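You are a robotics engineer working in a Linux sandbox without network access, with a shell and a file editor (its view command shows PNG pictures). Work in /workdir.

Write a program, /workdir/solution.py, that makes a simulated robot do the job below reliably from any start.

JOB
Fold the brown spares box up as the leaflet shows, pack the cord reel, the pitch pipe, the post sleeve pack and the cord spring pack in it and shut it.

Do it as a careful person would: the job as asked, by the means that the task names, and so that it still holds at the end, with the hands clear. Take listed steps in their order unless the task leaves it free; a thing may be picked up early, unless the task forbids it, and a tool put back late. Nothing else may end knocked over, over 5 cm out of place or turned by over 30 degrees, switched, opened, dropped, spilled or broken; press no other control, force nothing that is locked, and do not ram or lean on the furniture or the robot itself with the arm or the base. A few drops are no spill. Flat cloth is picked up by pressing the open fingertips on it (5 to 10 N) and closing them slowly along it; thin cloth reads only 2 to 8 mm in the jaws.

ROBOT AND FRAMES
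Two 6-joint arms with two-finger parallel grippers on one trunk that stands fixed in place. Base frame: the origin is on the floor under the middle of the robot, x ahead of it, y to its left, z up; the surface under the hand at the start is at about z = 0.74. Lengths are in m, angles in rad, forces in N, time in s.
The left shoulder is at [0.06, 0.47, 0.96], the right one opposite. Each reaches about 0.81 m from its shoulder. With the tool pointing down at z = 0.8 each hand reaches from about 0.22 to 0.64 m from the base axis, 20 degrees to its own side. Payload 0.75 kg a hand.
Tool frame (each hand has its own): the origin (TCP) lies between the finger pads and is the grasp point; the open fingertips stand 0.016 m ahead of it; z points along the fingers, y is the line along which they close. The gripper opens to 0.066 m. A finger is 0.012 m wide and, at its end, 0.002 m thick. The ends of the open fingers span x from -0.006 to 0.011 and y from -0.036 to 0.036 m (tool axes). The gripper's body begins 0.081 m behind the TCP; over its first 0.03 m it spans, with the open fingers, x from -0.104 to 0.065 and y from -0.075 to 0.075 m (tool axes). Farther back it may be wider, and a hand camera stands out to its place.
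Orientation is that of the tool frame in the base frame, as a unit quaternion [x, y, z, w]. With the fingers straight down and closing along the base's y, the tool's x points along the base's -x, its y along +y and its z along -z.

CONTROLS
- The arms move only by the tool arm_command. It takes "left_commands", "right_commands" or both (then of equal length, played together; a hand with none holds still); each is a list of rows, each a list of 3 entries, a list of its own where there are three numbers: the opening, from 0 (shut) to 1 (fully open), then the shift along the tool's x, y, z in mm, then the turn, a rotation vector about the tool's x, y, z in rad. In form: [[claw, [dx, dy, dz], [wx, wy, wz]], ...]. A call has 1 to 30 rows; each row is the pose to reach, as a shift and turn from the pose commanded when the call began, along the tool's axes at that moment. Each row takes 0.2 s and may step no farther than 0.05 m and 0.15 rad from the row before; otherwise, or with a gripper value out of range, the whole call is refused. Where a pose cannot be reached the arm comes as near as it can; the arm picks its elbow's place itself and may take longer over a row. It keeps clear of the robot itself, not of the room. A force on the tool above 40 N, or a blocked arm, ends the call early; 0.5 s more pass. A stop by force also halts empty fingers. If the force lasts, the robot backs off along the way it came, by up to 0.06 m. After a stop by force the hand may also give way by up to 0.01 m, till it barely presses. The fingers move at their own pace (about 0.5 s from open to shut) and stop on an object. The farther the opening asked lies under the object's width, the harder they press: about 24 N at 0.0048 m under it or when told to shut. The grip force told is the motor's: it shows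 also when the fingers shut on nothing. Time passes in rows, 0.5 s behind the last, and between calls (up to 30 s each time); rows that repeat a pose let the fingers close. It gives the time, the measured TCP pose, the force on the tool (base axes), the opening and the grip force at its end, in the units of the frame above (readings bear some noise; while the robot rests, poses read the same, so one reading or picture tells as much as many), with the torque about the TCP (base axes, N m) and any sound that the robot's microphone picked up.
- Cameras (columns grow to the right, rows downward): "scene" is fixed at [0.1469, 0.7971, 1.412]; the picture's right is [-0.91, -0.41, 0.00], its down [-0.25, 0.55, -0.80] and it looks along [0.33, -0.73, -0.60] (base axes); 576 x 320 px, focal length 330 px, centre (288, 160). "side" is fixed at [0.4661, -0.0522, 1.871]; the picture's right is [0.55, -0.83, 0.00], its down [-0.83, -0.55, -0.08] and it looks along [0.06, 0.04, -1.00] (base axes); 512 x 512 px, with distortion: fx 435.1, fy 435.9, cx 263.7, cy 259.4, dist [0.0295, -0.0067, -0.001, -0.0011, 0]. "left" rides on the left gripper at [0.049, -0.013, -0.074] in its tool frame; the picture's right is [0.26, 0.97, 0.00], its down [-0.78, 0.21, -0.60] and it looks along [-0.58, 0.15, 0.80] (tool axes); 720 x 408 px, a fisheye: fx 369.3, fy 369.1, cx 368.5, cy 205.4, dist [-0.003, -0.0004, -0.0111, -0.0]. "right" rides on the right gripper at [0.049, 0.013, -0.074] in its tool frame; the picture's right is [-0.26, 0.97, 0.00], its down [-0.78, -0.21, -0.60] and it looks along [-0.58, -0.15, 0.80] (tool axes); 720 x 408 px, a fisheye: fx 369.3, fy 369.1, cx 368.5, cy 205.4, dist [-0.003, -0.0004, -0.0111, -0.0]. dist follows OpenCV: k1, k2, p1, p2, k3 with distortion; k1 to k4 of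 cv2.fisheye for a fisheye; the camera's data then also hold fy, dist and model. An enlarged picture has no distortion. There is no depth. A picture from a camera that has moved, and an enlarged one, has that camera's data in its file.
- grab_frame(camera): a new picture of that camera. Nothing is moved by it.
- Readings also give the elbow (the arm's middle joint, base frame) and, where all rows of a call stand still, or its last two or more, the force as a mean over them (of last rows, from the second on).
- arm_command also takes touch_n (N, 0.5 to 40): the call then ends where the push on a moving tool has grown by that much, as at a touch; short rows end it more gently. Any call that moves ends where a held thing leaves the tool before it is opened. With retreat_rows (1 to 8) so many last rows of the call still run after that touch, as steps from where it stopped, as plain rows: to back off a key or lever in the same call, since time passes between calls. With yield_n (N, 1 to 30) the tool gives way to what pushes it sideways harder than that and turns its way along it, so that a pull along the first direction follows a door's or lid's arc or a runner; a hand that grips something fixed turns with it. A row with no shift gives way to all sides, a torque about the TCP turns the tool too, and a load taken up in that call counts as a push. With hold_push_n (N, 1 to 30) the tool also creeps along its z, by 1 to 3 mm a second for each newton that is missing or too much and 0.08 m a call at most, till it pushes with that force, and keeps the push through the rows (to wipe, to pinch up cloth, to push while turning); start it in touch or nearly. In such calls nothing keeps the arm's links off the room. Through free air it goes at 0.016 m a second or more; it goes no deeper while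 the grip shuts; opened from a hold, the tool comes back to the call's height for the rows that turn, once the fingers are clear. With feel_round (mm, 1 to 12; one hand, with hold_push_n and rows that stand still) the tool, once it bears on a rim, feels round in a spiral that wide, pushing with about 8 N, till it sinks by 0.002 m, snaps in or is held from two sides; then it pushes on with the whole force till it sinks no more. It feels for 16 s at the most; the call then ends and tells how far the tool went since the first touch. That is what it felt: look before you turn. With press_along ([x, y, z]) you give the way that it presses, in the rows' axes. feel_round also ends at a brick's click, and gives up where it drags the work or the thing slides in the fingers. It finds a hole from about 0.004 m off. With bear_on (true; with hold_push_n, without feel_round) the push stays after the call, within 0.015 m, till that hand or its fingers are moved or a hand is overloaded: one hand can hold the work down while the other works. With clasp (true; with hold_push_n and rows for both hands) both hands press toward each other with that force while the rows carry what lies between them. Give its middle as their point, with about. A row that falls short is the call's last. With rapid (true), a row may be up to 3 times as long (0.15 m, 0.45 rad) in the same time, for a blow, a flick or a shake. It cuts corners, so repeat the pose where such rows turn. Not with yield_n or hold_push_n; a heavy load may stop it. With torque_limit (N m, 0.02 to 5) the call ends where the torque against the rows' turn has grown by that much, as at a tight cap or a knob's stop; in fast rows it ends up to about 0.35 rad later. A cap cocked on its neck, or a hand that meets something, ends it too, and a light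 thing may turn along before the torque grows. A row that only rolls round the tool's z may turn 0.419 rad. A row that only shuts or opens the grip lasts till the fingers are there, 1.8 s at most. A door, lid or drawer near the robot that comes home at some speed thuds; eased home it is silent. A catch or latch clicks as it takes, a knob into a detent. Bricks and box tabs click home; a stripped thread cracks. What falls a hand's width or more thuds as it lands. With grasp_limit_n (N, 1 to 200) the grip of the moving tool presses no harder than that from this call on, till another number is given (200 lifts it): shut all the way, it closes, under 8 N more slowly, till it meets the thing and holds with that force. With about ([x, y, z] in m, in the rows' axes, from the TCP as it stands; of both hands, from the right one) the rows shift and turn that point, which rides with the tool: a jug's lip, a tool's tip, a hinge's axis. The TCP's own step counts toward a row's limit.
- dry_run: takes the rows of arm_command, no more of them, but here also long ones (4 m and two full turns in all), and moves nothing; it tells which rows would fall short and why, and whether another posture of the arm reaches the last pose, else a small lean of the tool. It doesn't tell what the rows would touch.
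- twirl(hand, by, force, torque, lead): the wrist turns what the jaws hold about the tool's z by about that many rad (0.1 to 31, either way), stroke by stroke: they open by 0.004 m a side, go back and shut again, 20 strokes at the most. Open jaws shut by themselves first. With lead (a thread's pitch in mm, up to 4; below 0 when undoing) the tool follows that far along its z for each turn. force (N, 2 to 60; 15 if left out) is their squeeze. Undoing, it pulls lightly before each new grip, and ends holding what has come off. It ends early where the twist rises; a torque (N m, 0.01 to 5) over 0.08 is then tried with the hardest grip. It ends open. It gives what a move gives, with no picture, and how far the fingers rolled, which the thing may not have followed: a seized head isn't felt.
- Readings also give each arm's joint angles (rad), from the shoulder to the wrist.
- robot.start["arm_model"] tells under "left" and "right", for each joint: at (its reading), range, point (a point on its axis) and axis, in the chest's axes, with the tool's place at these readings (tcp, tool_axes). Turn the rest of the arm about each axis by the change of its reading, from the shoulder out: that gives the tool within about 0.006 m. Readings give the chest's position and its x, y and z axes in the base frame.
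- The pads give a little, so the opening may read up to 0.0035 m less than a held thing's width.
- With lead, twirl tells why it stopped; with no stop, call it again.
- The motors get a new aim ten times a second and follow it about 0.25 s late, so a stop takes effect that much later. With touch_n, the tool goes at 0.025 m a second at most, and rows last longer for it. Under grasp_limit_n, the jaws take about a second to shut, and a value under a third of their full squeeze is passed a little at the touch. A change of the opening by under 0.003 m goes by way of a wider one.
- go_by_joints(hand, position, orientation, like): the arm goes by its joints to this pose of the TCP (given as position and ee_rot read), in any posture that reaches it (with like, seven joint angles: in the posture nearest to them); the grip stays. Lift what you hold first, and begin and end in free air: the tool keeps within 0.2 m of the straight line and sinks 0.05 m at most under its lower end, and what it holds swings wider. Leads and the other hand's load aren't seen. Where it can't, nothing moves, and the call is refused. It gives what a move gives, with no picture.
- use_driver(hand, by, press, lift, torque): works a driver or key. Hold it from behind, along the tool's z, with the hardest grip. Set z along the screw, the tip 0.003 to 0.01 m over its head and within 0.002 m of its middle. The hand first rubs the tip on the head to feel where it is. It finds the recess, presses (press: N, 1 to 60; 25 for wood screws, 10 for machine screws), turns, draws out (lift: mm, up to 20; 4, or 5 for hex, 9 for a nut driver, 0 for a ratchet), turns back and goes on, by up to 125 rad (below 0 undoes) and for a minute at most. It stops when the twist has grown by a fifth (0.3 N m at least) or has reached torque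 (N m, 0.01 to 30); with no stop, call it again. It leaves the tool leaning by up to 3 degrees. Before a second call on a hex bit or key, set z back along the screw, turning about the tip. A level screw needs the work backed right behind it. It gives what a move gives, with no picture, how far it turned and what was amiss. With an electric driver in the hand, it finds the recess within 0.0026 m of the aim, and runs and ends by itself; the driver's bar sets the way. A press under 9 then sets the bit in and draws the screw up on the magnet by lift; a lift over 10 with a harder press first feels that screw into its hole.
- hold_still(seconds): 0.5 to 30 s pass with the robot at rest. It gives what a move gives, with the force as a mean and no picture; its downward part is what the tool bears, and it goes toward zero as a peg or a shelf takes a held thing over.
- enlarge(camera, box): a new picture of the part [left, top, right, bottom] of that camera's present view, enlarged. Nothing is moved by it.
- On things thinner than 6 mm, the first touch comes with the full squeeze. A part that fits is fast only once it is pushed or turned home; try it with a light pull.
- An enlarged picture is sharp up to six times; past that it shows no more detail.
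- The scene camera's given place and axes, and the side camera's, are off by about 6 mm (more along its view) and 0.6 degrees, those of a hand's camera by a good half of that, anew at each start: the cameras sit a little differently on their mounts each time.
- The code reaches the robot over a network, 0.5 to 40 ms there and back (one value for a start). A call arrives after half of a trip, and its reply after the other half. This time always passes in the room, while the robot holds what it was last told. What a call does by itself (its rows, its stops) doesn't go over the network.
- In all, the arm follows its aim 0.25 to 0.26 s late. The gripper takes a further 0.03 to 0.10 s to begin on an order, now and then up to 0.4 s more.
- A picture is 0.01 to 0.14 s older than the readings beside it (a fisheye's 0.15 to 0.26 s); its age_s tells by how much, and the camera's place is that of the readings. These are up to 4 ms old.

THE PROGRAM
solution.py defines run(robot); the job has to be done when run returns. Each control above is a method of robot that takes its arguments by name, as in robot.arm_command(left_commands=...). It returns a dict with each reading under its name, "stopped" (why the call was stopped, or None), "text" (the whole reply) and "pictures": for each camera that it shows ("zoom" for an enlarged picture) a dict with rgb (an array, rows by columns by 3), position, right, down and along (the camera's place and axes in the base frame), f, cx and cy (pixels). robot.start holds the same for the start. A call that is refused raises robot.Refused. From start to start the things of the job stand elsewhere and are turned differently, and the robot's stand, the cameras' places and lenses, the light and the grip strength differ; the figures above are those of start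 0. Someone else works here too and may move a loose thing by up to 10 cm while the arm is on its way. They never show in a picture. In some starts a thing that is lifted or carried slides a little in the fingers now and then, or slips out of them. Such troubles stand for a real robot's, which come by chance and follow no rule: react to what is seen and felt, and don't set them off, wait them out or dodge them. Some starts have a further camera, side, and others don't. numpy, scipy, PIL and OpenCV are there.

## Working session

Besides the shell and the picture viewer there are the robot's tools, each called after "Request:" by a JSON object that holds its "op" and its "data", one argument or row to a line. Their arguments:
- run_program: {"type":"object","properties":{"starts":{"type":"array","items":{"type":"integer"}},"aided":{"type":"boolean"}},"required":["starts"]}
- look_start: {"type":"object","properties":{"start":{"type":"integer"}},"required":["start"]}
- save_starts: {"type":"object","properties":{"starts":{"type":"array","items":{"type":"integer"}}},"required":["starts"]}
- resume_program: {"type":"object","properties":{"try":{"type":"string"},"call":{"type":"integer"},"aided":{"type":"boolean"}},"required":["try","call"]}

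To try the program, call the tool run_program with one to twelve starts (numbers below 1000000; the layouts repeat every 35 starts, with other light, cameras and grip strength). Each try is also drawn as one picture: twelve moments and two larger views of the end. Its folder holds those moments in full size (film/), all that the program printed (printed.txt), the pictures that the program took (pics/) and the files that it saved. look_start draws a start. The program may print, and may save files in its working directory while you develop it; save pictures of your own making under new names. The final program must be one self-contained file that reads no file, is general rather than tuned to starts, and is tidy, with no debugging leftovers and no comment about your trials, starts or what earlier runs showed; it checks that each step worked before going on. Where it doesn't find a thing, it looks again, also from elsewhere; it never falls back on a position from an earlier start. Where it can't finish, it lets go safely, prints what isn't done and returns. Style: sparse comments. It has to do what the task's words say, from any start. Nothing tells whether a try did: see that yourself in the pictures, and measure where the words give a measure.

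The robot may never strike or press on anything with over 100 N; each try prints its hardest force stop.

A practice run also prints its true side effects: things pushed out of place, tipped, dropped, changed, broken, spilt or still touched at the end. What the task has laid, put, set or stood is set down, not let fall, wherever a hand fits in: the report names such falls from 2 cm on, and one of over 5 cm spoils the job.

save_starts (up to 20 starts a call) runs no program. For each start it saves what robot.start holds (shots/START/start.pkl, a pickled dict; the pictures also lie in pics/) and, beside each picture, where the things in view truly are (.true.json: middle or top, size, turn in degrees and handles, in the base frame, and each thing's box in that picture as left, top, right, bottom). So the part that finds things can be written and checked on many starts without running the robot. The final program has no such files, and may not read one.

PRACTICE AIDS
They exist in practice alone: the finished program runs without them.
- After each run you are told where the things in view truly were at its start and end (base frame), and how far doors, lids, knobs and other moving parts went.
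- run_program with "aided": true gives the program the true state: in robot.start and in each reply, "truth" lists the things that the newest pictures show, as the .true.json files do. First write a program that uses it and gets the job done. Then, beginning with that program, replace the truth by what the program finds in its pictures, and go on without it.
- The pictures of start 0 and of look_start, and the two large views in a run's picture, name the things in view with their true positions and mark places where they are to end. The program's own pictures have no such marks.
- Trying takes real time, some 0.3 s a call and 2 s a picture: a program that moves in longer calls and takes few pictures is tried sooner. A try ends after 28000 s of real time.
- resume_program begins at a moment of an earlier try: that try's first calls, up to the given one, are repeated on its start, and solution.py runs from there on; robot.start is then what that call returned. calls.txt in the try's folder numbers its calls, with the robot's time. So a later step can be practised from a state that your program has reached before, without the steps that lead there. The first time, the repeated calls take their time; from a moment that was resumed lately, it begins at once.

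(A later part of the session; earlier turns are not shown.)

View /tmp/t115.png

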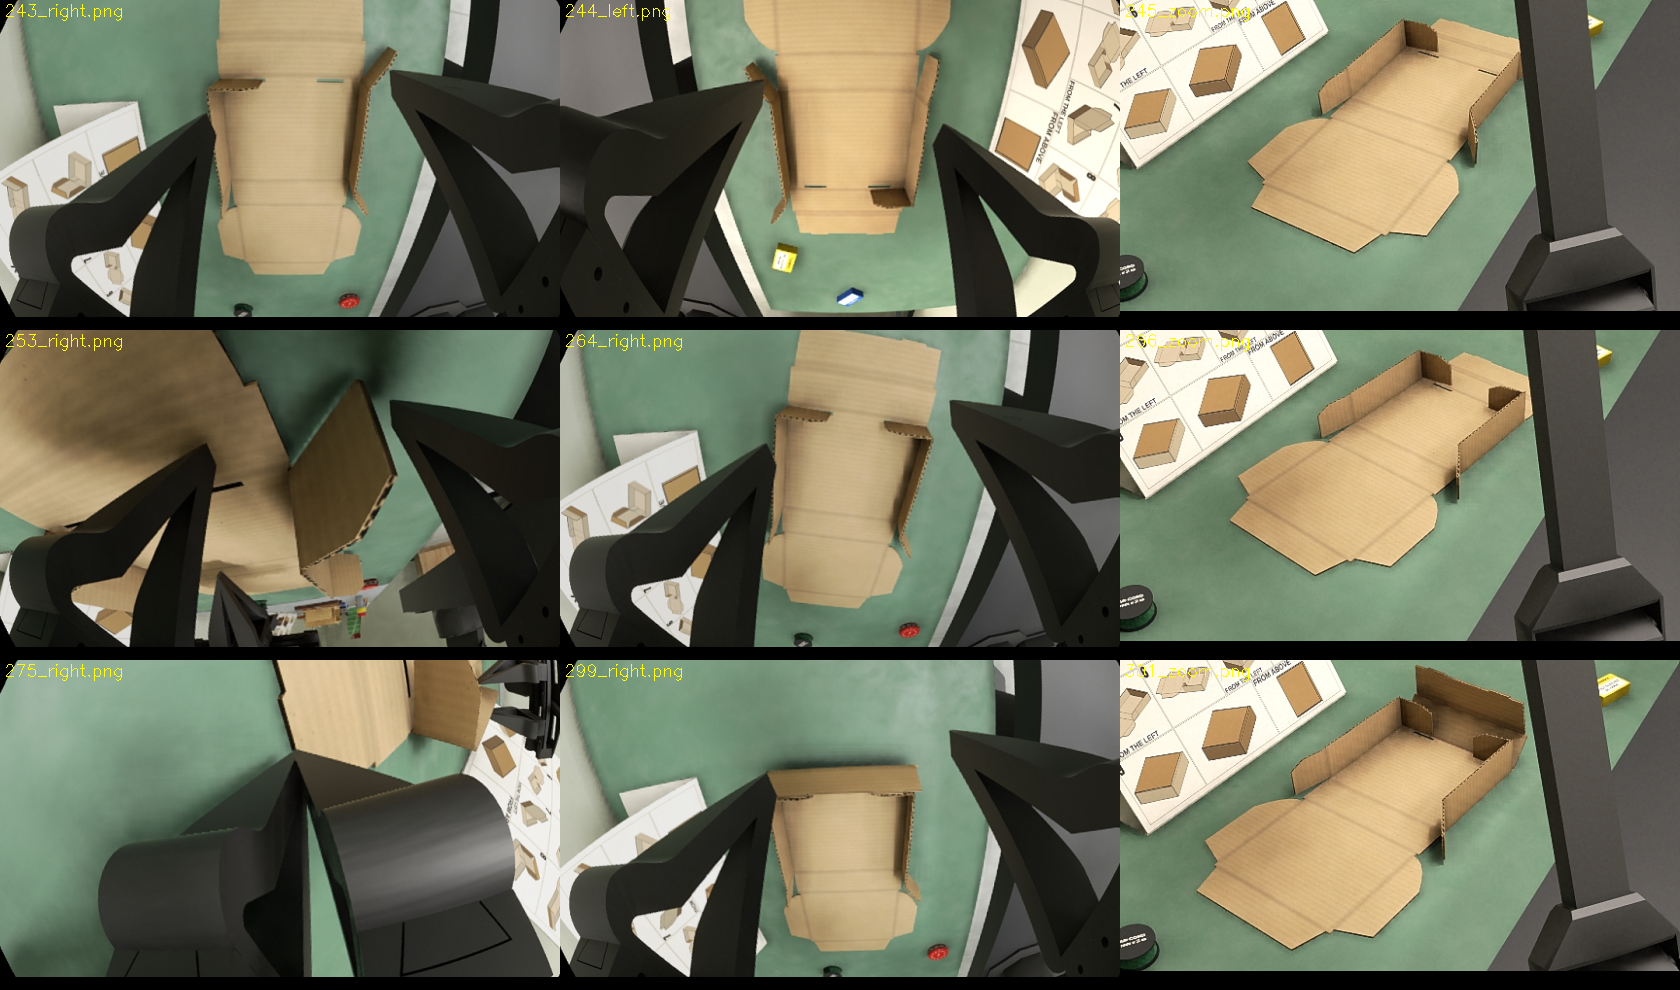

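View /tmp/t124.png

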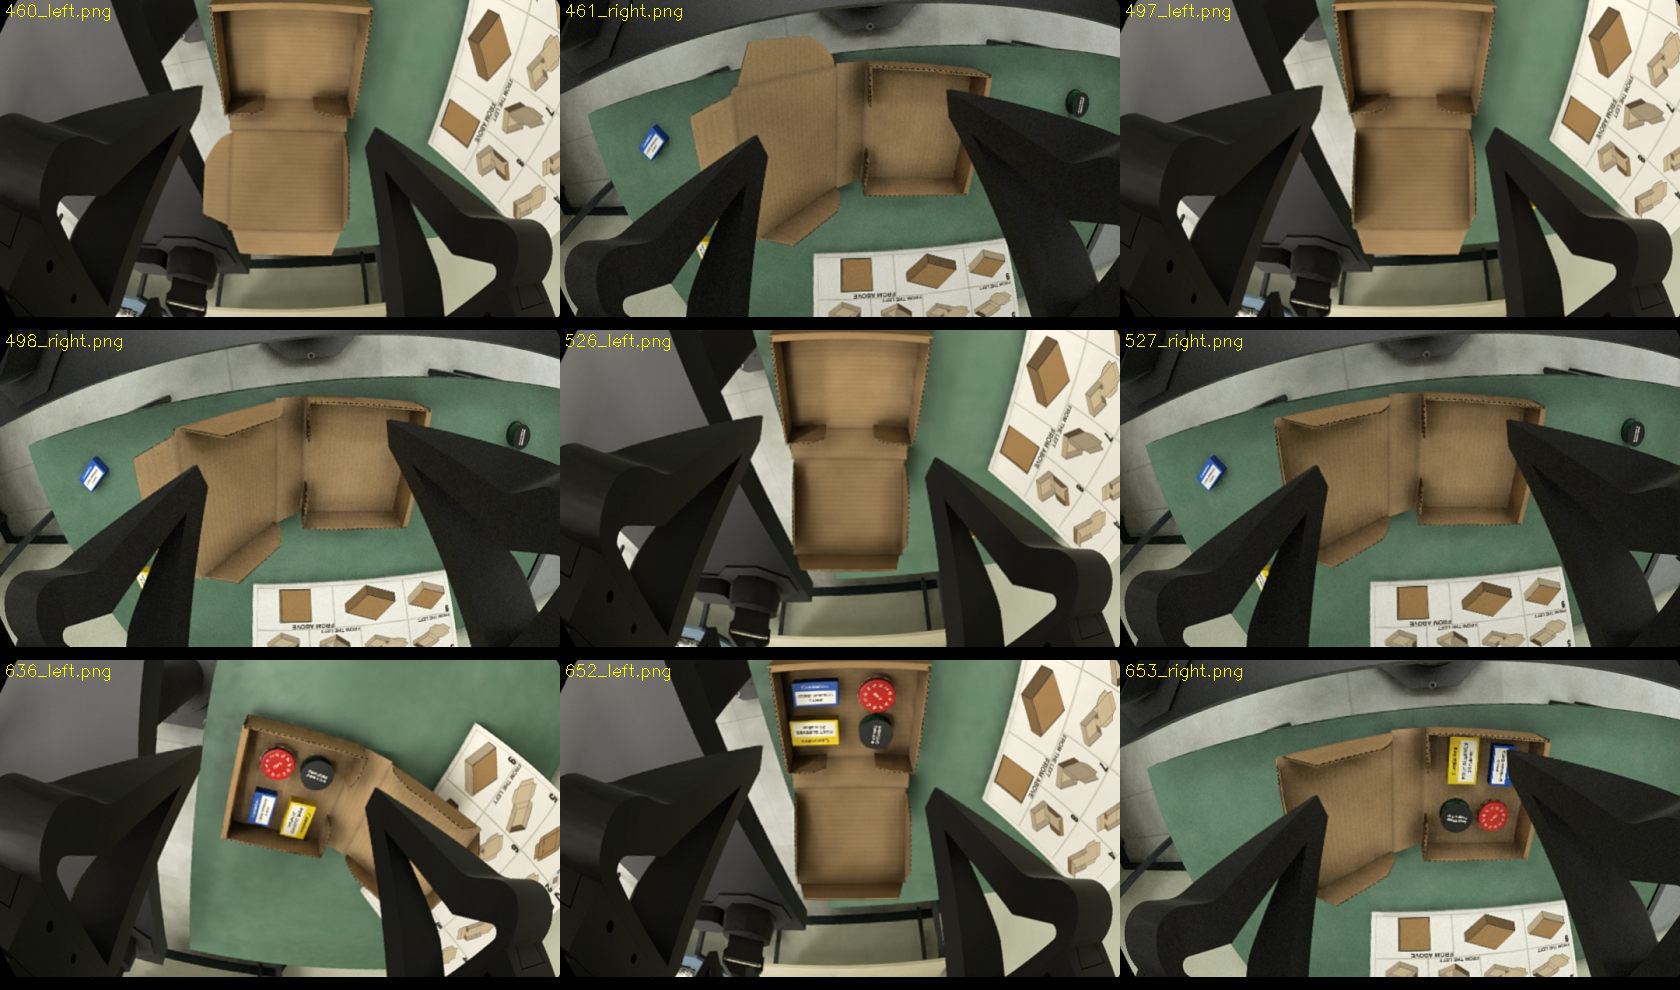

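```bash
cd /workdir; for d in runs/095_start* runs/088_start*; do echo -n "${d:5} "; grep " fit " $d/log.txt | grep -o "[FN]S=[0-9]*([5-9][0-9])\|[FN]FE=[6-9][0-9]([0-9]*)\|[FN]FE=1[0-9][0-9]([0-9]*)" | head -6 | tr '\n' ' '; grep -h "\] top:" $d/log.txt | sed 's/.*err \(\[[^]]*\]\).*/\1/' | tr '\n' ' '; echo; done; grep -n "105:\|back:\|pinch:" runs/095_start51/log.txt runs/095_start63/log.txt | cut -c1-150 | head -14; python3 - <<'E'
import json,glob
print(glob.glob('/workdir/runs/098_start115/pics/24[345]*'))
E
```

```text
095_start51 FS=86(86) NS=92(90) FFE=90(91) NFE=92(92) [3.2 0.2 5.4] [0.7 1.2 0.8] 
095_start52 FS=86(87) NS=92(90) FFE=92(91) NS=92(86) NFE=92(92) [1.2 0.7 4.5] [1.1 -0.7 1.3] 
095_start55 FS=86(88) NS=92(92) FFE=92(91) NFE=90(91) [-0.8 0.9 2.5] [0.5 -1.2 0.9] 
095_start56 FFE=92(92) NFE=92(91) [-3.5 -1.7 -1.0] [1.3 -1.9 1.3] 
095_start57 FFE=90(91) NFE=92(92) [-0.1 -0.7 -0.5] [2.5 -3.2 -0.8] 
095_start58 FS=84(86) FFE=90(91) NFE=90(91) [1.8 0.3 4.7] [0.9 -1.1 0.5] 
095_start60 FS=86(86) FFE=94(91) NFE=92(92) [2.2 -0.3 5.6] [1.9 -2.4 6.6] 
095_start61 FS=90(90) NS=92(91) FFE=90(91) NFE=92(92) [-1.1 -0.0 0.9] [1.2 -2.6 0.9] 
095_start62 NS=90(89) FFE=92(91) NFE=92(91) [2.7 -0.7 3.2] [1.3 0.9 2.4] 
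095_start63 FS=88(90) NS=90(90) FFE=92(91) NFE=90(92) [1.0 0.9 -0.8] [1.7 -1.6 2.3] 
095_start64 FS=88(89) NS=92(91) FFE=92(92) NFE=92(91) [-1.7 -1.1 1.6] [5.2 -0.3 1.2] 
095_start65 FFE=92(90) NFE=92(91) [2.9 -0.0 3.8] [0.7 -0.8 1.4] 
088_start1 FS=86(87) FFE=92(91) NFE=92(92) [2.8 1.6 3.9] [0.2 -0.9 0.1] 
088_start11 FFE=90(92) NFE=88(91) [-0.2 0.0 -0.7] [1.4 -2.2 1.5] 
088_start12 FS=86(88) NS=90(90) FFE=92(92) NFE=92(92) [1.2 0.6 1.3] [1.5 -2.0 2.7] 
088_start13 FS=88(89) NS=90(90) FFE=92(91) NFE=92(93) [0.5 1.1 -0.4] [2.6 -1.3 2.4] 
088_start14 FFE=92(91) NFE=98(95) [-0.9 -0.9 1.3] [3.0 -1.3 0.4] 
088_start15 FS=86(88) NS=92(92) FFE=90(90) NFE=92(92) [2.4 1.4 3.1] [2.0 -2.5 1.5] 
088_start2 FS=84(85) NS=88(88) FFE=92(90) NFE=92(92) [4.0 0.0 5.1] [0.5 0.2 1.5] 
088_start24 FS=90(91) FFE=90(92) NFE=90(92) [-1.1 -0.9 -0.2] [1.0 -3.3 1.2] 
088_start3 FS=88(88) NS=92(91) FFE=92(92) NFE=92(92) [0.7 2.3 0.3] [2.0 -0.1 0.9] 
088_start4 NS=94(92) FFE=92(92) NS=94(88) NFE=92(92) [-1.9 -0.0 -0.3] [0.6 -1.5 0.6] 
088_start8 FFE=90(91) NFE=90(91) [-1.1 0.2 0.0] [1.1 -1.5 0.6] 
088_start9 FFE=90(90) NFE=90(90) [2.4 -1.1 3.1] [3.2 -1.3 2.3] 
runs/095_start51/log.txt:56:    [188] 105: p [20.0 -77.0 13.0] err [-1.7 -0.4 0.2] F [-7.0 -6.0 3.0] w 66.0 N 0 
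runs/095_start51/log.txt:57:    [189] back: p [78.0 -142.0 16.0] err [-1.4 2.9 0.3] F [-8.0 -3.0 1.0] w 49.9 N 0 
runs/095_start51/log.txt:58:    [191] pinch: p [88.0 -48.0 16.0] err [0.2 -0.7 -0.1] F [-6.0 -4.0 2.0] w 21.1 N 0 
runs/095_start51/log.txt:62:    [206] 105: p [-18.0 -76.0 14.0] err [3.4 0.1 0.9] F [-5.0 -5.0 3.0] w 66.0 N 0 
runs/095_start51/log.txt:63:    [207] back: p [-79.0 -146.0 15.0] err [0.4 -0.6 -0.4] F [6.0 4.0 -5.0] w 49.9 N 0 
runs/095_start51/log.txt:64:    [209] pinch: p [-85.0 -46.0 17.0] err [2.6 1.2 1.0] F [-3.0 -4.0 4.0] w 21.1 N 1 
runs/095_start51/log.txt:86:    [265] 105: p [23.0 78.0 13.0] err [1.4 1.6 -1.1] F [-6.0 5.0 3.0] w 65.8 N 0 
runs/095_start51/log.txt:87:    [266] back: p [79.0 146.0 16.0] err [-0.1 0.5 -0.4] F [-7.0 3.0 3.0] w 49.7 N 0 
runs/095_start51/log.txt:88:    [268] pinch: p [90.0 47.0 16.0] err [0.0 -0.7 -1.1] F [-8.0 5.0 2.0] w 18.0 N 0 
runs/095_start51/log.txt:92:    [287] 105: p [-21.0 77.0 13.0] err [0.8 0.9 -1.0] F [-4.0 5.0 3.0] w 65.5 N 0 
runs/095_start51/log.txt:93:    [288] back: p [-78.0 145.0 16.0] err [1.2 -0.1 -1.2] F [5.0 -3.0 -6.0] w 49.7 N 0 
runs/095_start51/log.txt:94:    [290] pinch: p [-88.0 47.0 15.0] err [1.0 -0.4 -2.1] F [-2.0 3.0 3.0] w 18.0 N 1 
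runs/095_start63/log.txt:172:    [349] 105: p [20.0 -76.0 10.0] err [-1.3 0.1 -2.3] F [-7.0 -6.0 4.0] w 65.9 N 0 
runs/095_start63/log.txt:173:    [350] back: p [80.0 -145.0 14.0] err [0.4 -0.1 -1.6] F [-9.0 -4.0 2.0] w 50.0 N 0 
['/workdir/runs/098_start115/pics/244_left.json', '/workdir/runs/098_start115/pics/245_zoom.json', '/workdir/runs/098_start115/pics/243_right.json', '/workdir/runs/098_start115/pics/245_zoom.png', '/workdir/runs/098_start115/pics/243_right.png', '/workdir/runs/098_start115/pics/244_left.png']
```

```bash
cd /workdir; python3 - <<'E'
import cv2,numpy as np
p='/workdir/runs/098_start115/pics/'
a=cv2.imread(p+'264_right.png')[70:200,380:520]; b=cv2.imread(p+'299_right.png')[110:240,370:510]; c=cv2.imread(p+'265_left.png'); d=cv2.imread(p+'300_left.png')
c=c[190:320,250:390]; d=d[190:320,250:390]
cv2.imwrite('/tmp/z.png',np.hstack([cv2.resize(x,None,fx=3,fy=3,interpolation=cv2.INTER_CUBIC) for x in(a,c,b,d)]))
E
```

```text
(no output)
```

View /tmp/z.png

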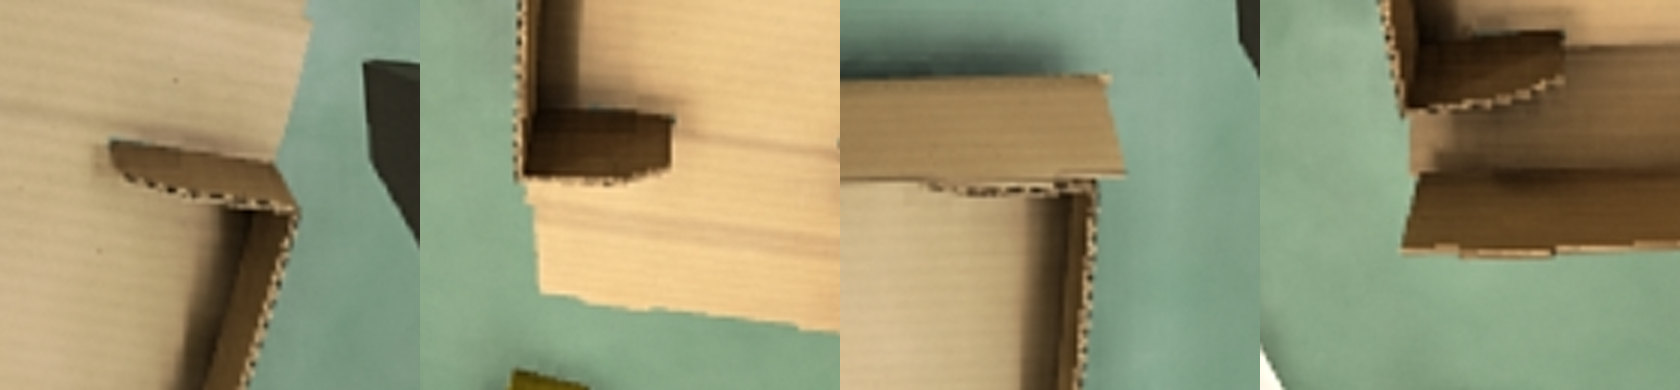

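```bash
cd /workdir; ls; wc -l src/*; cat src/e_fold.py
```

```text
__pycache__
build.sh
dev
final.py
fk.sh
lg.sh
log.sh
logs.sh
montage.py
pics
runs
shots
solution.py
src
start0
sum.sh
tab.py
top.sh
v
   68 src/a_base.py
  390 src/b_arm.py
  121 src/c_box.py
  336 src/d_view.py
  552 src/e_fold.py
  147 src/f_pack.py
  296 src/g_job.py
 1910 total
# ---------------------------------------------------------------- folding

def ear_name(side, end):
    return f'{SIDES[side]}_{"back" if end > 0 else "front"}_ear'


def easiest(arm, path, slants=(0,)):
    """Of the ways (sign, slant) to hold the jaws, the one that keeps the arm best off its limits along path(way)."""
    def strain(way):
        joints = [arm.solve(g.p, g.R) for g in path(way)]
        if any(q is None for q in joints) or np.abs(np.diff(joints, axis=0)).max(initial=0) > 1.6:
            return 9
        room = min(np.minimum(joints - Q_LOW, Q_HIGH - joints).min(), *(15 * off_platform(arm.body(q)) - 0.21 for q in joints))
        return 0.3 * abs(way[1] - slants[0]) + 0.01 * np.abs(joints).max(0)[5] - min(room, 0.25)
    return min(product((1, -1), slants), key=strain)


def tip_extent(R, way):
    return 0.006 * abs(way @ R[:, 0]) + 0.002 * abs(way @ R[:, 1])


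def standing(p, R):
    """Where the tip is when its lowest corner is at p."""
    return p + Z * tip_extent(R, Z)


def reaching(arm, points):
    """A nearly upright hand that reaches all the points."""
    way = np.mean(points, 0) - arm.shoulder
    for roll, lean in product((0, 45, -45, 90, -90, 135, -135), sorted(range(-20, 50, 5), key=lambda lean: abs(lean - 11))):
        R = leaning(bearing(way), lean, roll)
        if all(arm.easy(p + Z * up, R) is not None for p in points for up in (0, 0.12)):
            return R
    raise Failed(f'the {arm.name} hand does not reach {points[0].round(3)}')


def pinching(box, panel, spot, way, grip, back):
    """The goal of jaws that lie either side of a panel, drawn back from the spot by so many mm."""
    sign, slant = way
    R = frame(box.way(panel, slant, -1), box.way(panel, 0, 0, sign))
    return Goal(box.on(panel, *spot) - R[:, 2] * back * MM, R, grip)


class Hook:
    """A hand whose fingers close across a crease. Places are those of the outer finger's pad, from the crease."""

    def __init__(self, arm, crease, out, slant, lean, length):
        self.arm, self.crease, self.out, self.slant = arm, crease, out, slant
        self.roll = {}
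        for self.sign in (1, -1):
            self.lean(lean)
            q = arm.solve(self.at(length, 0).p, self.R)
            self.roll[self.sign] = 9 if q is None else abs(q[5])
        self.sign = min(self.roll, key=self.roll.get)
        self.lean(lean)

    def lean(self, degrees):
        self.R = rot(cross(self.out, Z) * -rad(degrees)) @ frame(self.slant - Z, self.out * self.sign)

    def at(self, outward, up, opening=66, force=None):
        pad = standing(self.crease + (self.out * outward + Z * up) * MM, self.R)
        return Goal(pad - self.R[:, 1] * self.sign * opening * MM / 2, self.R, opening / 66, force)


class Folder:
    """The moves that fold the box. Each begins and ends with the hands free."""
    pressed, drag_force, edge_force = False, 7, 1

    def __init__(self, robot):
        self.rig, self.box = Rig(robot), None

    @property
    def front(self):
        return self.rig.right if self.box.mirror > 0 else self.rig.left

    @property
    def back(self):
        return self.rig.left if self.box.mirror > 0 else self.rig.right

    def approach(self, goals, height=0.1):
        """Brings the hands close, then makes sure that the box has stayed where it was."""
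        self.rig.travel(goals, height)
        self.rig.settle(*goals)
        if not self.rig.sees(self.box, goals):
            raise Failed('the box has moved')

    def reaches(self, step, placed):
        rig, box = self.rig, self.box
        self.rig, self.box = Rehearsal(rig), placed
        try:
            step()
            return True
        except Failed:
            return False
        finally:
            self.rig, self.box = rig, box

    def drag(self, to):
        """Draws the blank over the table under two fingertips.

        The one with less way to go presses less, or it would pin the card."""
        box, rig = self.box, self.rig
        spots = {self.front: (0, -20), self.back: (0, 240)}
        turns = {a: reaching(a, [box.at(*s, 3), to.at(*s, 3)]) for a, s in spots.items()}
        ways = {a: to.at(*s) - box.at(*s) for a, s in spots.items()}
        far = max(map(np.linalg.norm, ways.values()))
        press = {a: 1.5 + self.drag_force * np.linalg.norm(way) / far for a, way in ways.items()}
        pull = {a: unit(way) * 0.38 * press[a] for a, way in ways.items()}

        def on(share):
            b = box.changed((to.state - box.state) * share)
            return {a: [Goal(standing(b.at(*s, 3), turns[a]), force=pull[a] * (share > 0) - Z * press[a])]
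                    for a, s in spots.items()}

        self.approach({a: Goal(box.at(*s, 20), turns[a], 0) for a, s in spots.items()})
        rig.move(on(0), speed=0.05, wait=1)
        self.note('pressed', self.front, None)
        self.note('pressed', self.back)
        for gone in [d for d in (0.006, 0.016, *np.arange(0.035, far, 0.03)) if d < far - 0.004] + [far, far]:
            rig.move(on(gone / far), speed=0.05)
            self.note('dragged', self.front, None)
            self.note('dragged', self.back, None)
            for a in spots:
                pull[a] += np.clip((a.aim[0] - a.pose[0]) * [500, 500, 0], -2.5, 2.5)
        rig.rise(*spots)
        self.box = to

    def hold(self, arm, spot, heading, lean):
        """The goal above the spot where a hand will hold the card down."""
        self.holder, self.spot = arm, self.box.at(*spot, 3)
        return {arm: Goal(self.spot + Z * 0.015, self.box.leaning(heading, lean), 0)}

    def bear(self, force=10, against=0):
        return [Goal(standing(self.spot, self.holder.aim[1]), force=against - Z * force)]

    def start_side(self, side):
        """Pinches a back ear across its width, one finger in the slit, and turns the side up enough to leave a gap."""
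        box, rig, arm = self.box, self.rig, self.back
        hook = Hook(arm, box.at(side * 96.5, 109), box.along(side, 0), box.along(0, -0.45 - 0.25 * side), 6.5, 50)
        self.approach({arm: hook.at(56.5, 12, 52), **self.hold(self.front, (side * 55, -45), 90, 35)})
        down = self.edge_force + 1.5 * (side < 0)
        rig.move({arm: [hook.at(56.5, 0, 45.8, -Z * down)], self.holder: self.bear(0) + self.bear(9)},
                 speed=0.03, wait=1, grasp_limit_n=30)
        self.note('down', arm, None)
        rig.move({arm: [hook.at(48, 0, 45.8, -Z * down - hook.out * (4.5 + down / 2))]}, speed=0.03, wait=1)
        self.note('edge', arm, None)
        hook.lean(-1)
        rig.move({arm: [hook.at(48.5, 0, 45.8, -Z * max(3, down) - hook.out * 2)]}, speed=0.03, wait=1)
        self.note('level', arm, None)
        hook.lean(0)
        held = hook.at(48.8, 0, 45.6)
        rig.go(arm, held.p, held.R, 39 / 66, -Z * 2, wait=3)
        self.note('shut', arm, None)
        if not rig.holds(arm, 42, 48):
            rig.go(arm, grip=48.5 / 66, force=0 * Z, wait=2, grasp_limit_n=200)
            self.edge_force += 1.2
            raise Failed('the finger did not find the slit')

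        def rolled(degrees, opening):
            at, turn = box.at(side * 96.5, 0, 1.5), rot(cross(hook.out, Z) * rad(degrees))
            return Goal(at + turn @ (held.p - at), turn @ held.R, opening / 66, 0 * Z)

        rig.move({arm: [rolled(5, 39)]}, speed=0.02)
        rig.move({arm: [rolled(17, 39), rolled(29, 39)]}, speed=0.05, wait=5)
        self.note('rolled', arm)
        rig.move({arm: [rolled(20, 39), rolled(11, 39)]}, speed=0.06)
        rig.move({arm: [rolled(11, 48.5)]}, wait=2, grasp_limit_n=200)
        rig.go(arm, arm.aim[0] + Z * 0.015, speed=0.05)
        rig.rise(*rig.arms)
        self.box = box.bent(**{SIDES[side] + '_side': 8})

    def fold_side(self, side):
        """Hooks a side that stands a little off the table and lays it over, while the other hand holds the card down."""
        box, rig, name, length = self.box, self.rig, SIDES[side] + '_side', 50.8
        if side > 0:
            arm, y, slant, holding = self.front, -55, 0.5, self.hold(self.back, (-30, 0), -90, 40)
        else:
            arm, y, slant, holding = self.back, 25, -0.2, self.hold(self.front, (40, -40), 90, 40)
        top, force, seconds = (160, 7, 6) if box[name] < 60 else (166, 10, 9)
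        hook = Hook(arm, box.at(side * 96.5, y), box.along(side, 0), box.along(0, slant), 10, length)
        self.approach({arm: hook.at(length + 7, 20), **holding})

        def behind(angle, r, force):
            c, s = np.cos(rad(angle)), np.sin(rad(angle))
            return hook.at(r * c + 1.5 * s, r * s + 1.5 - 1.5 * c, force=force * (Z * c - hook.out * s))

        push = -hook.out * 5
        path = [hook.at(length + 7, 1.5), hook.at(length - 1, 1.5, force=push)]
        rig.move({arm: path, self.holder: self.bear(0) + self.bear(13, -push / 2)}, speed=0.04)
        path = [hook.at(length * np.cos(rad(a)) - 1, length * np.sin(rad(a)) - low, force=push + Z)
                for a, low in ((20, 7), (35, 8), (50, 10))]
        rig.move({arm: path}, speed=0.04)
        self.note('50', arm)
        path = [behind(angle, length - 12, 4) for angle in range(70, top, 15)] + [behind(top, length - 12, force)]
        rig.move({arm: path, self.holder: self.bear(13, -push / 2) * 4 + self.bear(10)}, speed=0.06, wait=int(seconds * 5))
        self.note('top', arm)
        rig.move({arm: [behind(angle, length - 10, 0) for angle in (140, 120, 100, 75)]}, speed=0.1)
        rig.rise(*rig.arms)
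        self.box = box.bent(**{name: 88})

    def fold_ear(self, side, end):
        """Turns an ear round its corner and pinches it towards its wall. Left short of square, it would jam the end wall."""
        box, rig = self.box, self.rig
        arm, name = self.back if end > 0 else self.front, ear_name(side, end)
        holding = self.hold(self.front, (0, -15), 90, 22) if end > 0 else self.hold(self.back, (0, 45), -90, 38)
        hook = Hook(arm, box.at(side * 96.5, end * 83.3), box.along(side, 0), box.along(0, -end * (0.65 + 0.15 * end)), 0, 0)

        def goals(*places):
            path = [hook.at(outer, 10 if opening == 66 else 13, opening) for outer, _, opening in places]
            return [Goal(g.p + box.along(0, end * place[1]) * MM, g.R, g.grip) for g, place in zip(path, places)]

        fresh, start = box[name] < 60, min(44, 33 - 36 * np.tan(rad(box[name])))
        self.approach({arm: goals((start, 36, 66) if fresh else (8, 62, 50))[0], **holding})
        rig.move({self.holder: self.bear(0) + self.bear(11)}, speed=0.05)
        if fresh:
            rig.move({arm: goals((min(0, start), 42, 66), (-25, 36, 66), (-40, 18, 66), (-42, -7, 66))}, speed=0.06, wait=2)
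            self.note('105', arm)
            rig.move({arm: goals((-40, 62, 66), (8, 62, 50))}, speed=0.1)
            self.note('back', arm)
        rig.move({arm: goals((8, 0, 48), (6, -15, 40), (4, -28, 32), (2, -36, 19.5 - 1.5 * end if fresh else 15))},
                 speed=0.06, wait=26)
        self.note('pinch', arm)
        rig.move({arm: goals((5, -25, 36), (8, 0, 48), (8, 30, 48))}, speed=0.1)
        rig.rise(*rig.arms)
        self.box = box.bent(**{name: 92})

    def roll_front(self, x=55):
        """Lifts the tray by a side to get under the front panel, then raises it and rolls the inner wall over the ears."""
        box, rig, arm = self.box, self.rig, self.front
        hook = Hook(arm, box.at(x, -86.6), box.along(0, -1), 0 * Z, 45, 107)
        wall = Hook(self.back, box.at(96.5, 35), box.along(1, 0), box.along(0, -0.8), 0, 0)

        def way(degrees):
            return A([np.cos(rad(degrees)), np.sin(rad(degrees))])

        def inner(wall, top, roll, s):
            return A([0, 1.5]) + 50.9 * way(wall) + 6.8 * way(wall + top) + s * way(wall + roll) + 1.5 * way(wall + roll - 90)

        def behind(wall, top, roll, opening):
            tip = inner(wall, top, roll, 49) - 12 * way(max(wall + roll, 66))
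            return hook.at(*(tip - opening * way(135)), opening)

        def astride(top, roll, lean, s):
            tip, across = inner(90, top, roll, s), way(-lean)
            corner = A([1.5, 53.5]) - tip
            opening = max((1.5 - tip[0]) / across[0], corner @ across - 0.08 * corner @ way(90 - lean))
            hook.lean(lean)
            return hook.at(*(tip + across * opening), opening, -Z * 3)

        flat = box['front_wall'] < 35
        self.approach({arm: hook.at(122, 12, 0) if flat else hook.at(54, 22, 66), self.back: wall.at(15, 28, 30)})
        rig.move({self.back: [wall.at(1.5, 28, 0)]}, wait=3)
        if flat:
            rig.move({self.back: [wall.at(1.5, 62, 0)]}, speed=0.05, wait=1)
            rig.move({arm: [hook.at(116, 7, 0), hook.at(100, 7, 0)]}, speed=0.05)
            self.note('under', arm)
            rig.move({arm: [behind(13, 4, 6, 0), behind(20, 6, 10, 0)],
                      self.back: [wall.at(1.5, 40, 0), wall.at(1.5, 28, 0, -Z * 4)]}, speed=0.04)
            rig.move({arm: [behind(34, 9, 16, 0), behind(50, 10, 17, 0), behind(70, 10, 17, 20), behind(90, 10, 17, 40)]},
                     speed=0.05)
            self.note(17, arm)
            rig.move({arm: [behind(90, 35, 45, 52), behind(90, 62, 72, 60)]}, speed=0.05)
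        else:
            rig.move({arm: [hook.at(24, 27), hook.at(13, 32), hook.at(1.5, 32)], self.back: [Goal(force=-Z * 4)]}, speed=0.05)
        self.note(72, arm, pic=True)
        for top, roll, lean, s in (85, 96, 32, 40), (96, 120, 18, 43), (96, 140, 5, 45), (96, 155, -2, 46):
            rig.move({arm: [astride(top, roll, lean, s)]}, speed=0.05)
            self.note(roll, arm)
        hook.lean(-5)
        rig.move({arm: [hook.at(1.5, 11, 27, 0 * Z)]}, speed=0.05)
        self.squeeze_wall(hook, (8, 12, 16, 16))
        rig.move({arm: [hook.at(8, 14, 24, 0 * Z)], self.back: [wall.at(12, 28, 24, 0 * Z)]}, wait=3)
        self.note('open', arm)
        rig.rise(*rig.arms)
        self.box = box.bent(**{name: 90 for name in PANELS if 'front' in name or name.endswith(('side', 'top', 'inner_wall'))})

    def squeeze_wall(self, hook, pulls=()):
        """Squeezes the rolled wall and rocks the jaws, which draws the tabs over their slots and down.

        Where the grip is too weak for that, the arm adds a pull against the other hand."""
        rig, arm = self.rig, hook.arm
        hook.lean(5)
        rig.move({arm: [Goal(grip=0), Goal(hook.at(1.5, 11, 10).p, hook.R, force=0 * Z)]}, speed=0.03, wait=4)
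        self.note('squeezed', arm)
        for pull in pulls:
            if rig.holds(arm, 0, 10):
                break
            width, pull = arm.width / MM, unit((arm.aim[0] - self.back.aim[0]) * [1, 1, 0]) * pull
            hook.lean(-5)
            rig.move({arm: [Goal(grip=(width + 3.5) / 66), hook.at(3, 9, width + 3.5, 0 * Z)],
                      self.back: [Goal(), Goal(force=-Z * 4)]}, speed=0.05)
            self.note('again', arm)
            rig.move({arm: [Goal(grip=0)]}, wait=1)
            hook.lean(8)
            rig.move({arm: [Goal(force=pull), Goal(hook.at(1.5, 9, 10).p, hook.R)],
                      self.back: [Goal(force=-pull - Z * 4)]}, speed=0.04, wait=4)
            self.note('pulled', arm)
            self.note('holder', self.back, None)
        hook.lean(-7)
        eased = {self.back: [Goal(force=-Z * 4)]} if pulls else {}
        rig.move({arm: [Goal(R=hook.R, force=0 * Z), Goal(force=-Z * 6)], **eased}, speed=0.03, wait=2)
        self.note('rocked', arm)

    def press_tabs(self):
        box, rig, arm = self.box, self.rig, self.front
        top = box.at(0, -81, 54)
        along = Hook(arm, top, box.along(1, 0), 0 * Z, 0, 0)
        self.approach({arm: Goal(top + Z * 0.012, along.R, 0.6)})
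        rig.move({arm: [Goal(top, force=-Z * 13)]}, speed=0.04, wait=6)
        self.note('press', arm)
        rig.rise(arm)
        self.pressed = rig.clicks > 1
        if not self.pressed:
            across = Hook(arm, box.at(45, -86.6), box.along(0, -1), 0 * Z, 0, 0)
            self.approach({arm: across.at(12, 13, 34)})
            self.squeeze_wall(across)
            rig.move({arm: [across.at(8, 14, 24, 0 * Z)]}, wait=3)
            rig.rise(arm)

    def side_grasp(self, box, sign, force=0):
        R = frame(box.way('base', 0, 0.5, -1), box.way('base', sign, 0))
        return Goal(box.on('base', 96.5, -36, 28.5), R, 0, -Z * force)

    def take_side(self, later=(), sign=0):
        """The front hand takes the far side between its jaws, pointing to the lid, and bears down on it."""
        rig, arm = self.rig, self.front
        sign = sign or easiest(arm, lambda way: [self.side_grasp(b, way[0]) for b in (self.box, *later)])[0]
        grasp = self.side_grasp(self.box, sign)
        self.approach({arm: Goal(grasp.p, grasp.R, 0.55)})
        rig.move({arm: [grasp]}, wait=3)
        self.note('side taken', arm)
        if not rig.holds(arm, 1, 6):
            raise Failed('the side is not between the jaws')
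        rig.go(arm, force=-Z * 5, speed=0.05)
        return sign

    def leave_side(self):
        self.rig.go(self.front, force=0 * Z, speed=0.05)
        self.rig.go(self.front, grip=0.45, wait=3)
        self.rig.rise(self.front)

    def slide(self, to):
        """Moves the tray over the table by its far side."""
        way = [self.box.changed((to.state - self.box.state) * share) for share in np.linspace(0, 1, 7)]
        sign = self.take_side(way)
        self.rig.move({self.front: [self.side_grasp(b, sign) for b in way]}, speed=0.08, wait=1, carrying=True)
        self.box = to
        self.leave_side()

    def raise_lid(self):
        """Draws lid and back wall up by the flap and holds them till their creases have set.

        The tray is tipped to free a flat lid."""
        box, rig, arm = self.box, self.rig, self.back
        wall, lid, flap = (box[name] for name in LID_PARTS[:3])
        first = box.bent(base=np.clip(18 - 1.2 * wall - lid, 0, 18), flap=max(flap, 42 - wall - lid))
        if flap > 30:
            stages = [(0, max(wall, 50), max(lid, 22), 38), (0, 70, 26, 20)]
        else:
            stages = [(9, 0, 15, 28), (0, 3, 25, 12), (0, 20, 32, -4), (0, 42, 35, -18), (0, 64, 37, -32), (0, 86, 38, -45)]
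        shapes = [box.bent(base=t, back_wall=w, lid=l, flap=f) for t, w, l, f in stages if w + l > wall + lid]
        rest = box.bent(back_wall=45, lid=19, flap=flap - 10 if flap > 30 else -22)
        spot, slip = A([50 if first['base'] else -30, 322]), A([0, 0.12 * (first['flap'] - flap)])

        def holding(b, way, grip=0, back=0):
            return pinching(b, 'flap', spot + slip * (b is not first), way, grip, back)

        def side(b, force=0):
            return self.side_grasp(b, held, force)

        held = self.take_side(sign=box.mirror)
        way = easiest(arm, lambda way: [holding(first, way, back=60)] + [holding(b, way) for b in [first] + shapes],
                      (0.27, 0.1, 0.45))
        ready = holding(first, way, 0.9, 60)
        over = first.on('flap', *spot) - first.bent(flap=flap).on('flap', *spot)
        rig.swing({arm: Goal(ready.p + Z * 0.1, ready.R, 0.9)})
        if first['base']:
            rig.move({self.front: [side(box.bent(base=first['base'] * share)) for share in (0.5, 1)]},
                     speed=0.06, carrying=True)
        rig.move({arm: [Goal(ready.p - over), Goal(holding(first, way).p - over)]})
        self.note('before', arm, pic=True)
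        rig.move({arm: [Goal(grip=0.3), holding(first, way)]}, speed=0.03, wait=3)
        self.note('pinched', arm, pic=True)
        if not rig.holds(arm, 1, 12):
            raise Failed('the flap is not between the jaws')
        for b in shapes:
            rig.move({arm: [holding(b, way)], self.front: [side(b, 0 if b['base'] else 6)]}, speed=0.08)
            self.note(f'{b["back_wall"]}', arm, pic=True)
        rig.go(arm, wait=35)
        self.note('held', arm, pic=True)
        rig.move({arm: [holding(b, way) for b in shapes[-2::-1] if b['back_wall'] > 55] + [holding(rest, way)]}, speed=0.1)
        rig.move({arm: [Goal(grip=0.6)]}, wait=2)
        rig.move({arm: [holding(rest, way, 0.6, 45)]})
        self.note('free', arm, pic=True)
        self.box = rest
        rig.rise(arm, height=0.28)
        self.leave_side()

    def bend(self, panel, spot, slants, stages, seconds, rest, away, slack=0):
        """Pinches a panel of the raised lid and turns it about its crease through the stages (hinge angles)."""
        box, rig, arm = self.box, self.rig, self.back

        def holding(b, way, grip=0, back=0):
            return pinching(b, panel, spot, way, grip, back)

        def coming(way):
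            ready = holding(box, way, 1, 75)
            return [Goal(ready.p + box.along(0, 0.045, 0.05), ready.R, 1), ready, holding(box, way, 1)]

        shapes = [box.bent(**stage) for stage in stages if stage[panel] > box[panel] + 5]
        way = easiest(arm, lambda way: coming(way) + [holding(b, way) for b in shapes], slants)
        rig.swing({arm: coming(way)[0]})
        rig.move({arm: coming(way)[1:]})
        self.note('before', arm, shape=box)
        rig.move({arm: [Goal(grip=0)]}, wait=4)
        self.note('pinched', arm)
        if not rig.holds(arm, 1, 12):
            raise Failed('the card is not between the jaws')
        rig.move({arm: [holding(b, way) for b in shapes]}, speed=0.08, wait=int(seconds * 5))
        self.note('bent', arm, pic=True, shape=shapes[-1])
        self.box = box.bent(**{panel: rest})
        back = [holding(b, way) for b in shapes[-2::-1] if b[panel] > rest + 10]
        rig.move({arm: back + [holding(self.box.bent(lid=box['lid'] - slack), way)]}, speed=0.1)
        rig.move({arm: [Goal(grip=0.5)]}, wait=2)
        rig.move({arm: [Goal(holding(self.box, way, back=back_off).p) for back_off in (0, away)]})
        self.note('free', arm, shape=self.box)

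    def bend_wing(self, side):
        """Turns a wing in and then pinches it against the lid. Left short of square, it would land on the side."""
        rig, arm, wing = self.rig, self.back, SIDES[side] + '_wing'
        fresh = self.box[wing] < 72
        self.take_side()
        if fresh:
            stages = [{wing: angle} for angle in (25, 50, 75, 95, 115, 135, 151)]
            self.bend(wing, (side * 125, 263), -side * A([0.5, 0.35, 0.65, 0.25]), stages, 4, 94, 60)
            rig.go(arm, arm.aim[0] + self.box.way('lid', 0, 1) * 0.05)

        def astride(way, angle, loose=0, aside=0, back=0):
            half = rad(180 - angle) / 2
            opening = 62 * np.sin(half) + 3 / np.cos(half) + loose
            spot = side * (99 + aside - 31 * np.cos(half)), 257
            return pinching(self.box.bent(**{wing: -np.degrees(half)}), wing, spot, way, opening / 66, back)

        def coming(way):
            return [astride(way, 90, 16, 40, 100), astride(way, 90, 16, 40), astride(way, 90, 16)]

        def closing(way):
            return [astride(way, angle) for angle in (95, 110, 125, 145, 160, 173.5)]

        way = easiest(arm, lambda way: coming(way) + closing(way), -side * A([0.25, 0.1, 0.4, 0]))
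        rig.swing({arm: coming(way)[0]})
        rig.move({arm: coming(way)[1:]})
        self.note('beside', arm, pic=True)
        rig.move({arm: closing(way)}, speed=0.035, wait=35)
        self.note('flat', arm, pic=True)
        leaving = (145, 3), (125, 6), (110, 10), (100, 18), (100, 18, 40), (100, 18, 40, 70)
        rig.move({arm: [astride(way, *stage) for stage in leaving]}, speed=0.1)
        self.box = self.box.bent(**{wing: 96})
        rig.rise(arm, height=0.26)
        self.leave_side()

    def bend_flap(self):
        wall, lid = self.box['back_wall'], self.box['lid']
        drop = max(0, wall + lid - 36)
        stages = [dict(flap=flap, back_wall=wall - drop * share * 0.1, lid=lid - drop * share * 0.9)
                  for flap, share in ((25, 0.12), (50, 0.32), (75, 0.55), (100, 0.77), (128, 1))]
        self.take_side()
        self.bend('flap', (-35, 316), (0.4, 0.5, 0.25, 0.1), stages, 9, 73, 42, 0.7 * drop)
        self.rig.rise(self.back, height=0.28)
        self.leave_side()

    def push_lid(self):
        """Pushes the lid over close to its crease, so that the back wall stands first; the other hand backs the box."""
        box, rig, arm = self.box, self.rig, self.back
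        stop = Hook(self.front, box.at(0, -88), box.along(0, -1), 0 * Z, 52, 0)
        push = Hook(arm, box.at(0, 88), box.along(0, 1), 0 * Z, 45, 0)
        clear = max(150, box.local(box.outlines())[:, 1].max() - 55)

        def pushing(wall, lid, up, force):
            shape = box.bent(back_wall=wall, lid=lid)
            return Goal(shape.on('lid', 0, 137.5 + up, 0), push.R, 0, shape.way('lid', 0, 0, 1) * force)

        def go_through(*stages):
            rig.move({arm: [pushing(*stage) for stage in stages],
                      self.front: [Goal(force=box.along(0, s[3])) for s in stages]}, speed=0.04, wait=2)
            self.note('pushed', arm)
            self.note('stop', self.front)
            if rig.lag(arm, box.along(0, -1)) > 0.0095:
                rig.move({arm: [pushing(68, 37, 17, 0), push.at(63, 42, 0), push.at(65, 19, 0), push.at(clear, 19, 0)]},
                         speed=0.08)
                raise Failed('the lid does not go down between the sides')

        rig.swing({arm: push.at(clear + 20, 260, 0)})
        rig.move({arm: [push.at(clear, 100, 0)]})
        self.approach({self.front: stop.at(12, 30, 0), arm: push.at(clear, 10, 0)})
        rig.move({self.front: [stop.at(2, 30, 0)],
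                  arm: [push.at(clear - 55, 10, 0), push.at(65, 19, 0), push.at(63, 42, 0)]}, speed=0.1)
        self.note('behind', arm, pic=True)
        push.lean(50)
        go_through((52, 32, 17, 1), (68, 37, 17, 2), (85, 41, 17, 3), (90, 45, 18, 4), (90, 54, 25, 4), (90, 62, 34, 3.5))
        go_through((90, 65, 50, 2.5), (90, 66, 64, 1.5), (90, 66, 58, 1))
        self.box = box.bent(back_wall=90, lid=66)

    def tuck_flap(self):
        """One jaw takes the lid over while the other turns the flap in; the second hand backs the box."""
        box, rig, arm = self.box, self.rig, self.front
        tuck = Hook(arm, box.at(0, -88), box.along(0, -1), 0 * Z, 15, 0)
        stop = Hook(self.back, box.at(0, 88), box.along(0, 1), 0 * Z, 50, 0)

        def on_lid(lid, behind, lean, opening, force):
            _, y, z = box.local(box.bent(lid=lid).on('lid', 0, 300.5 - behind, 0))
            tuck.lean(lean)
            return tuck.at(opening * np.cos(rad(lean)) - 88 - y, z - opening * np.sin(rad(lean)), opening, force)

        def astride(lid, flap, push=0, down=0):
            lean = max(6, lid - 63)
            across, deep = 37 * np.cos(rad(lean + 90 - lid)), 37 * np.sin(rad(lean + 90 - lid))
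            ahead = ((deep - 1.5) * np.cos(rad(flap)) + 1.5) / np.sin(rad(flap))
            return on_lid(lid, across - ahead, lean, 37, box.along(0, push, -down))

        rig.move({arm: [Goal(force=0 * Z), tuck.at(50, 40, 0), tuck.at(40, 135, 0), tuck.at(45, 190, 37),
                        on_lid(42, 14, 6, 37, 0 * Z)]})
        rig.move({arm: [on_lid(52, 14, 6, 37, 0 * Z)]}, speed=0.06)
        rig.settle(arm, within=0.002)
        self.note('above', arm, pic=True, shape=box)
        rig.move({arm: [on_lid(60, 15, 6, 37, 0 * Z), astride(69, 45, 0, 0.5)]}, speed=0.06)
        self.note('caught', arm, pic=True)
        rig.move({self.back: [stop.at(-20, 85, 0, 0 * Z), stop.at(14, 62, 0), stop.at(10, 45, 0), stop.at(-1, 45, 0)]},
                 speed=0.08)
        self.note('backed', self.back)
        for lid, flap, force in (70, 85, 2.5), (70, 106, 4.5), (75, 108, 4.5), (80.5, 104, 4):
            rig.move({arm: [astride(lid, flap, force, 1)], self.back: [Goal(force=box.along(0, -force))]}, speed=0.04)
            self.note(f'{lid} {flap}', arm)
        rig.make_up(arm, -Z)
        self.note('deep', arm, pic=True)
        self.note('stop', self.back)
        down = -arm.force[2]
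        rig.move({arm: [astride(80.5, 88, 0, down)], self.back: [Goal(force=0 * Z)]}, speed=0.02)
        self.note('eased', arm, pic=True)
        self.note('stop', self.back)
        rig.move({arm: [on_lid(83, 30, 0, 37, -Z * down)]}, speed=0.03)
        self.note('turned', arm, pic=True)
        rig.move({arm: [on_lid(90.5, 33, -5, 37, -Z * 0.5)]}, speed=0.03)
        rig.make_up(arm, -Z)
        rig.move({arm: [Goal()]}, wait=40)
        self.note('pressed', arm, pic=True)
        rig.move({arm: [on_lid(80, 33, -5, 37, 0 * Z)], self.back: [stop.at(12, 46, 0)]}, speed=0.04)
        self.note('free', arm, pic=True)
        rig.rise(*rig.arms, height=0.12)
        self.box = box.bent(back_wall=89, lid=91, flap=88)
```

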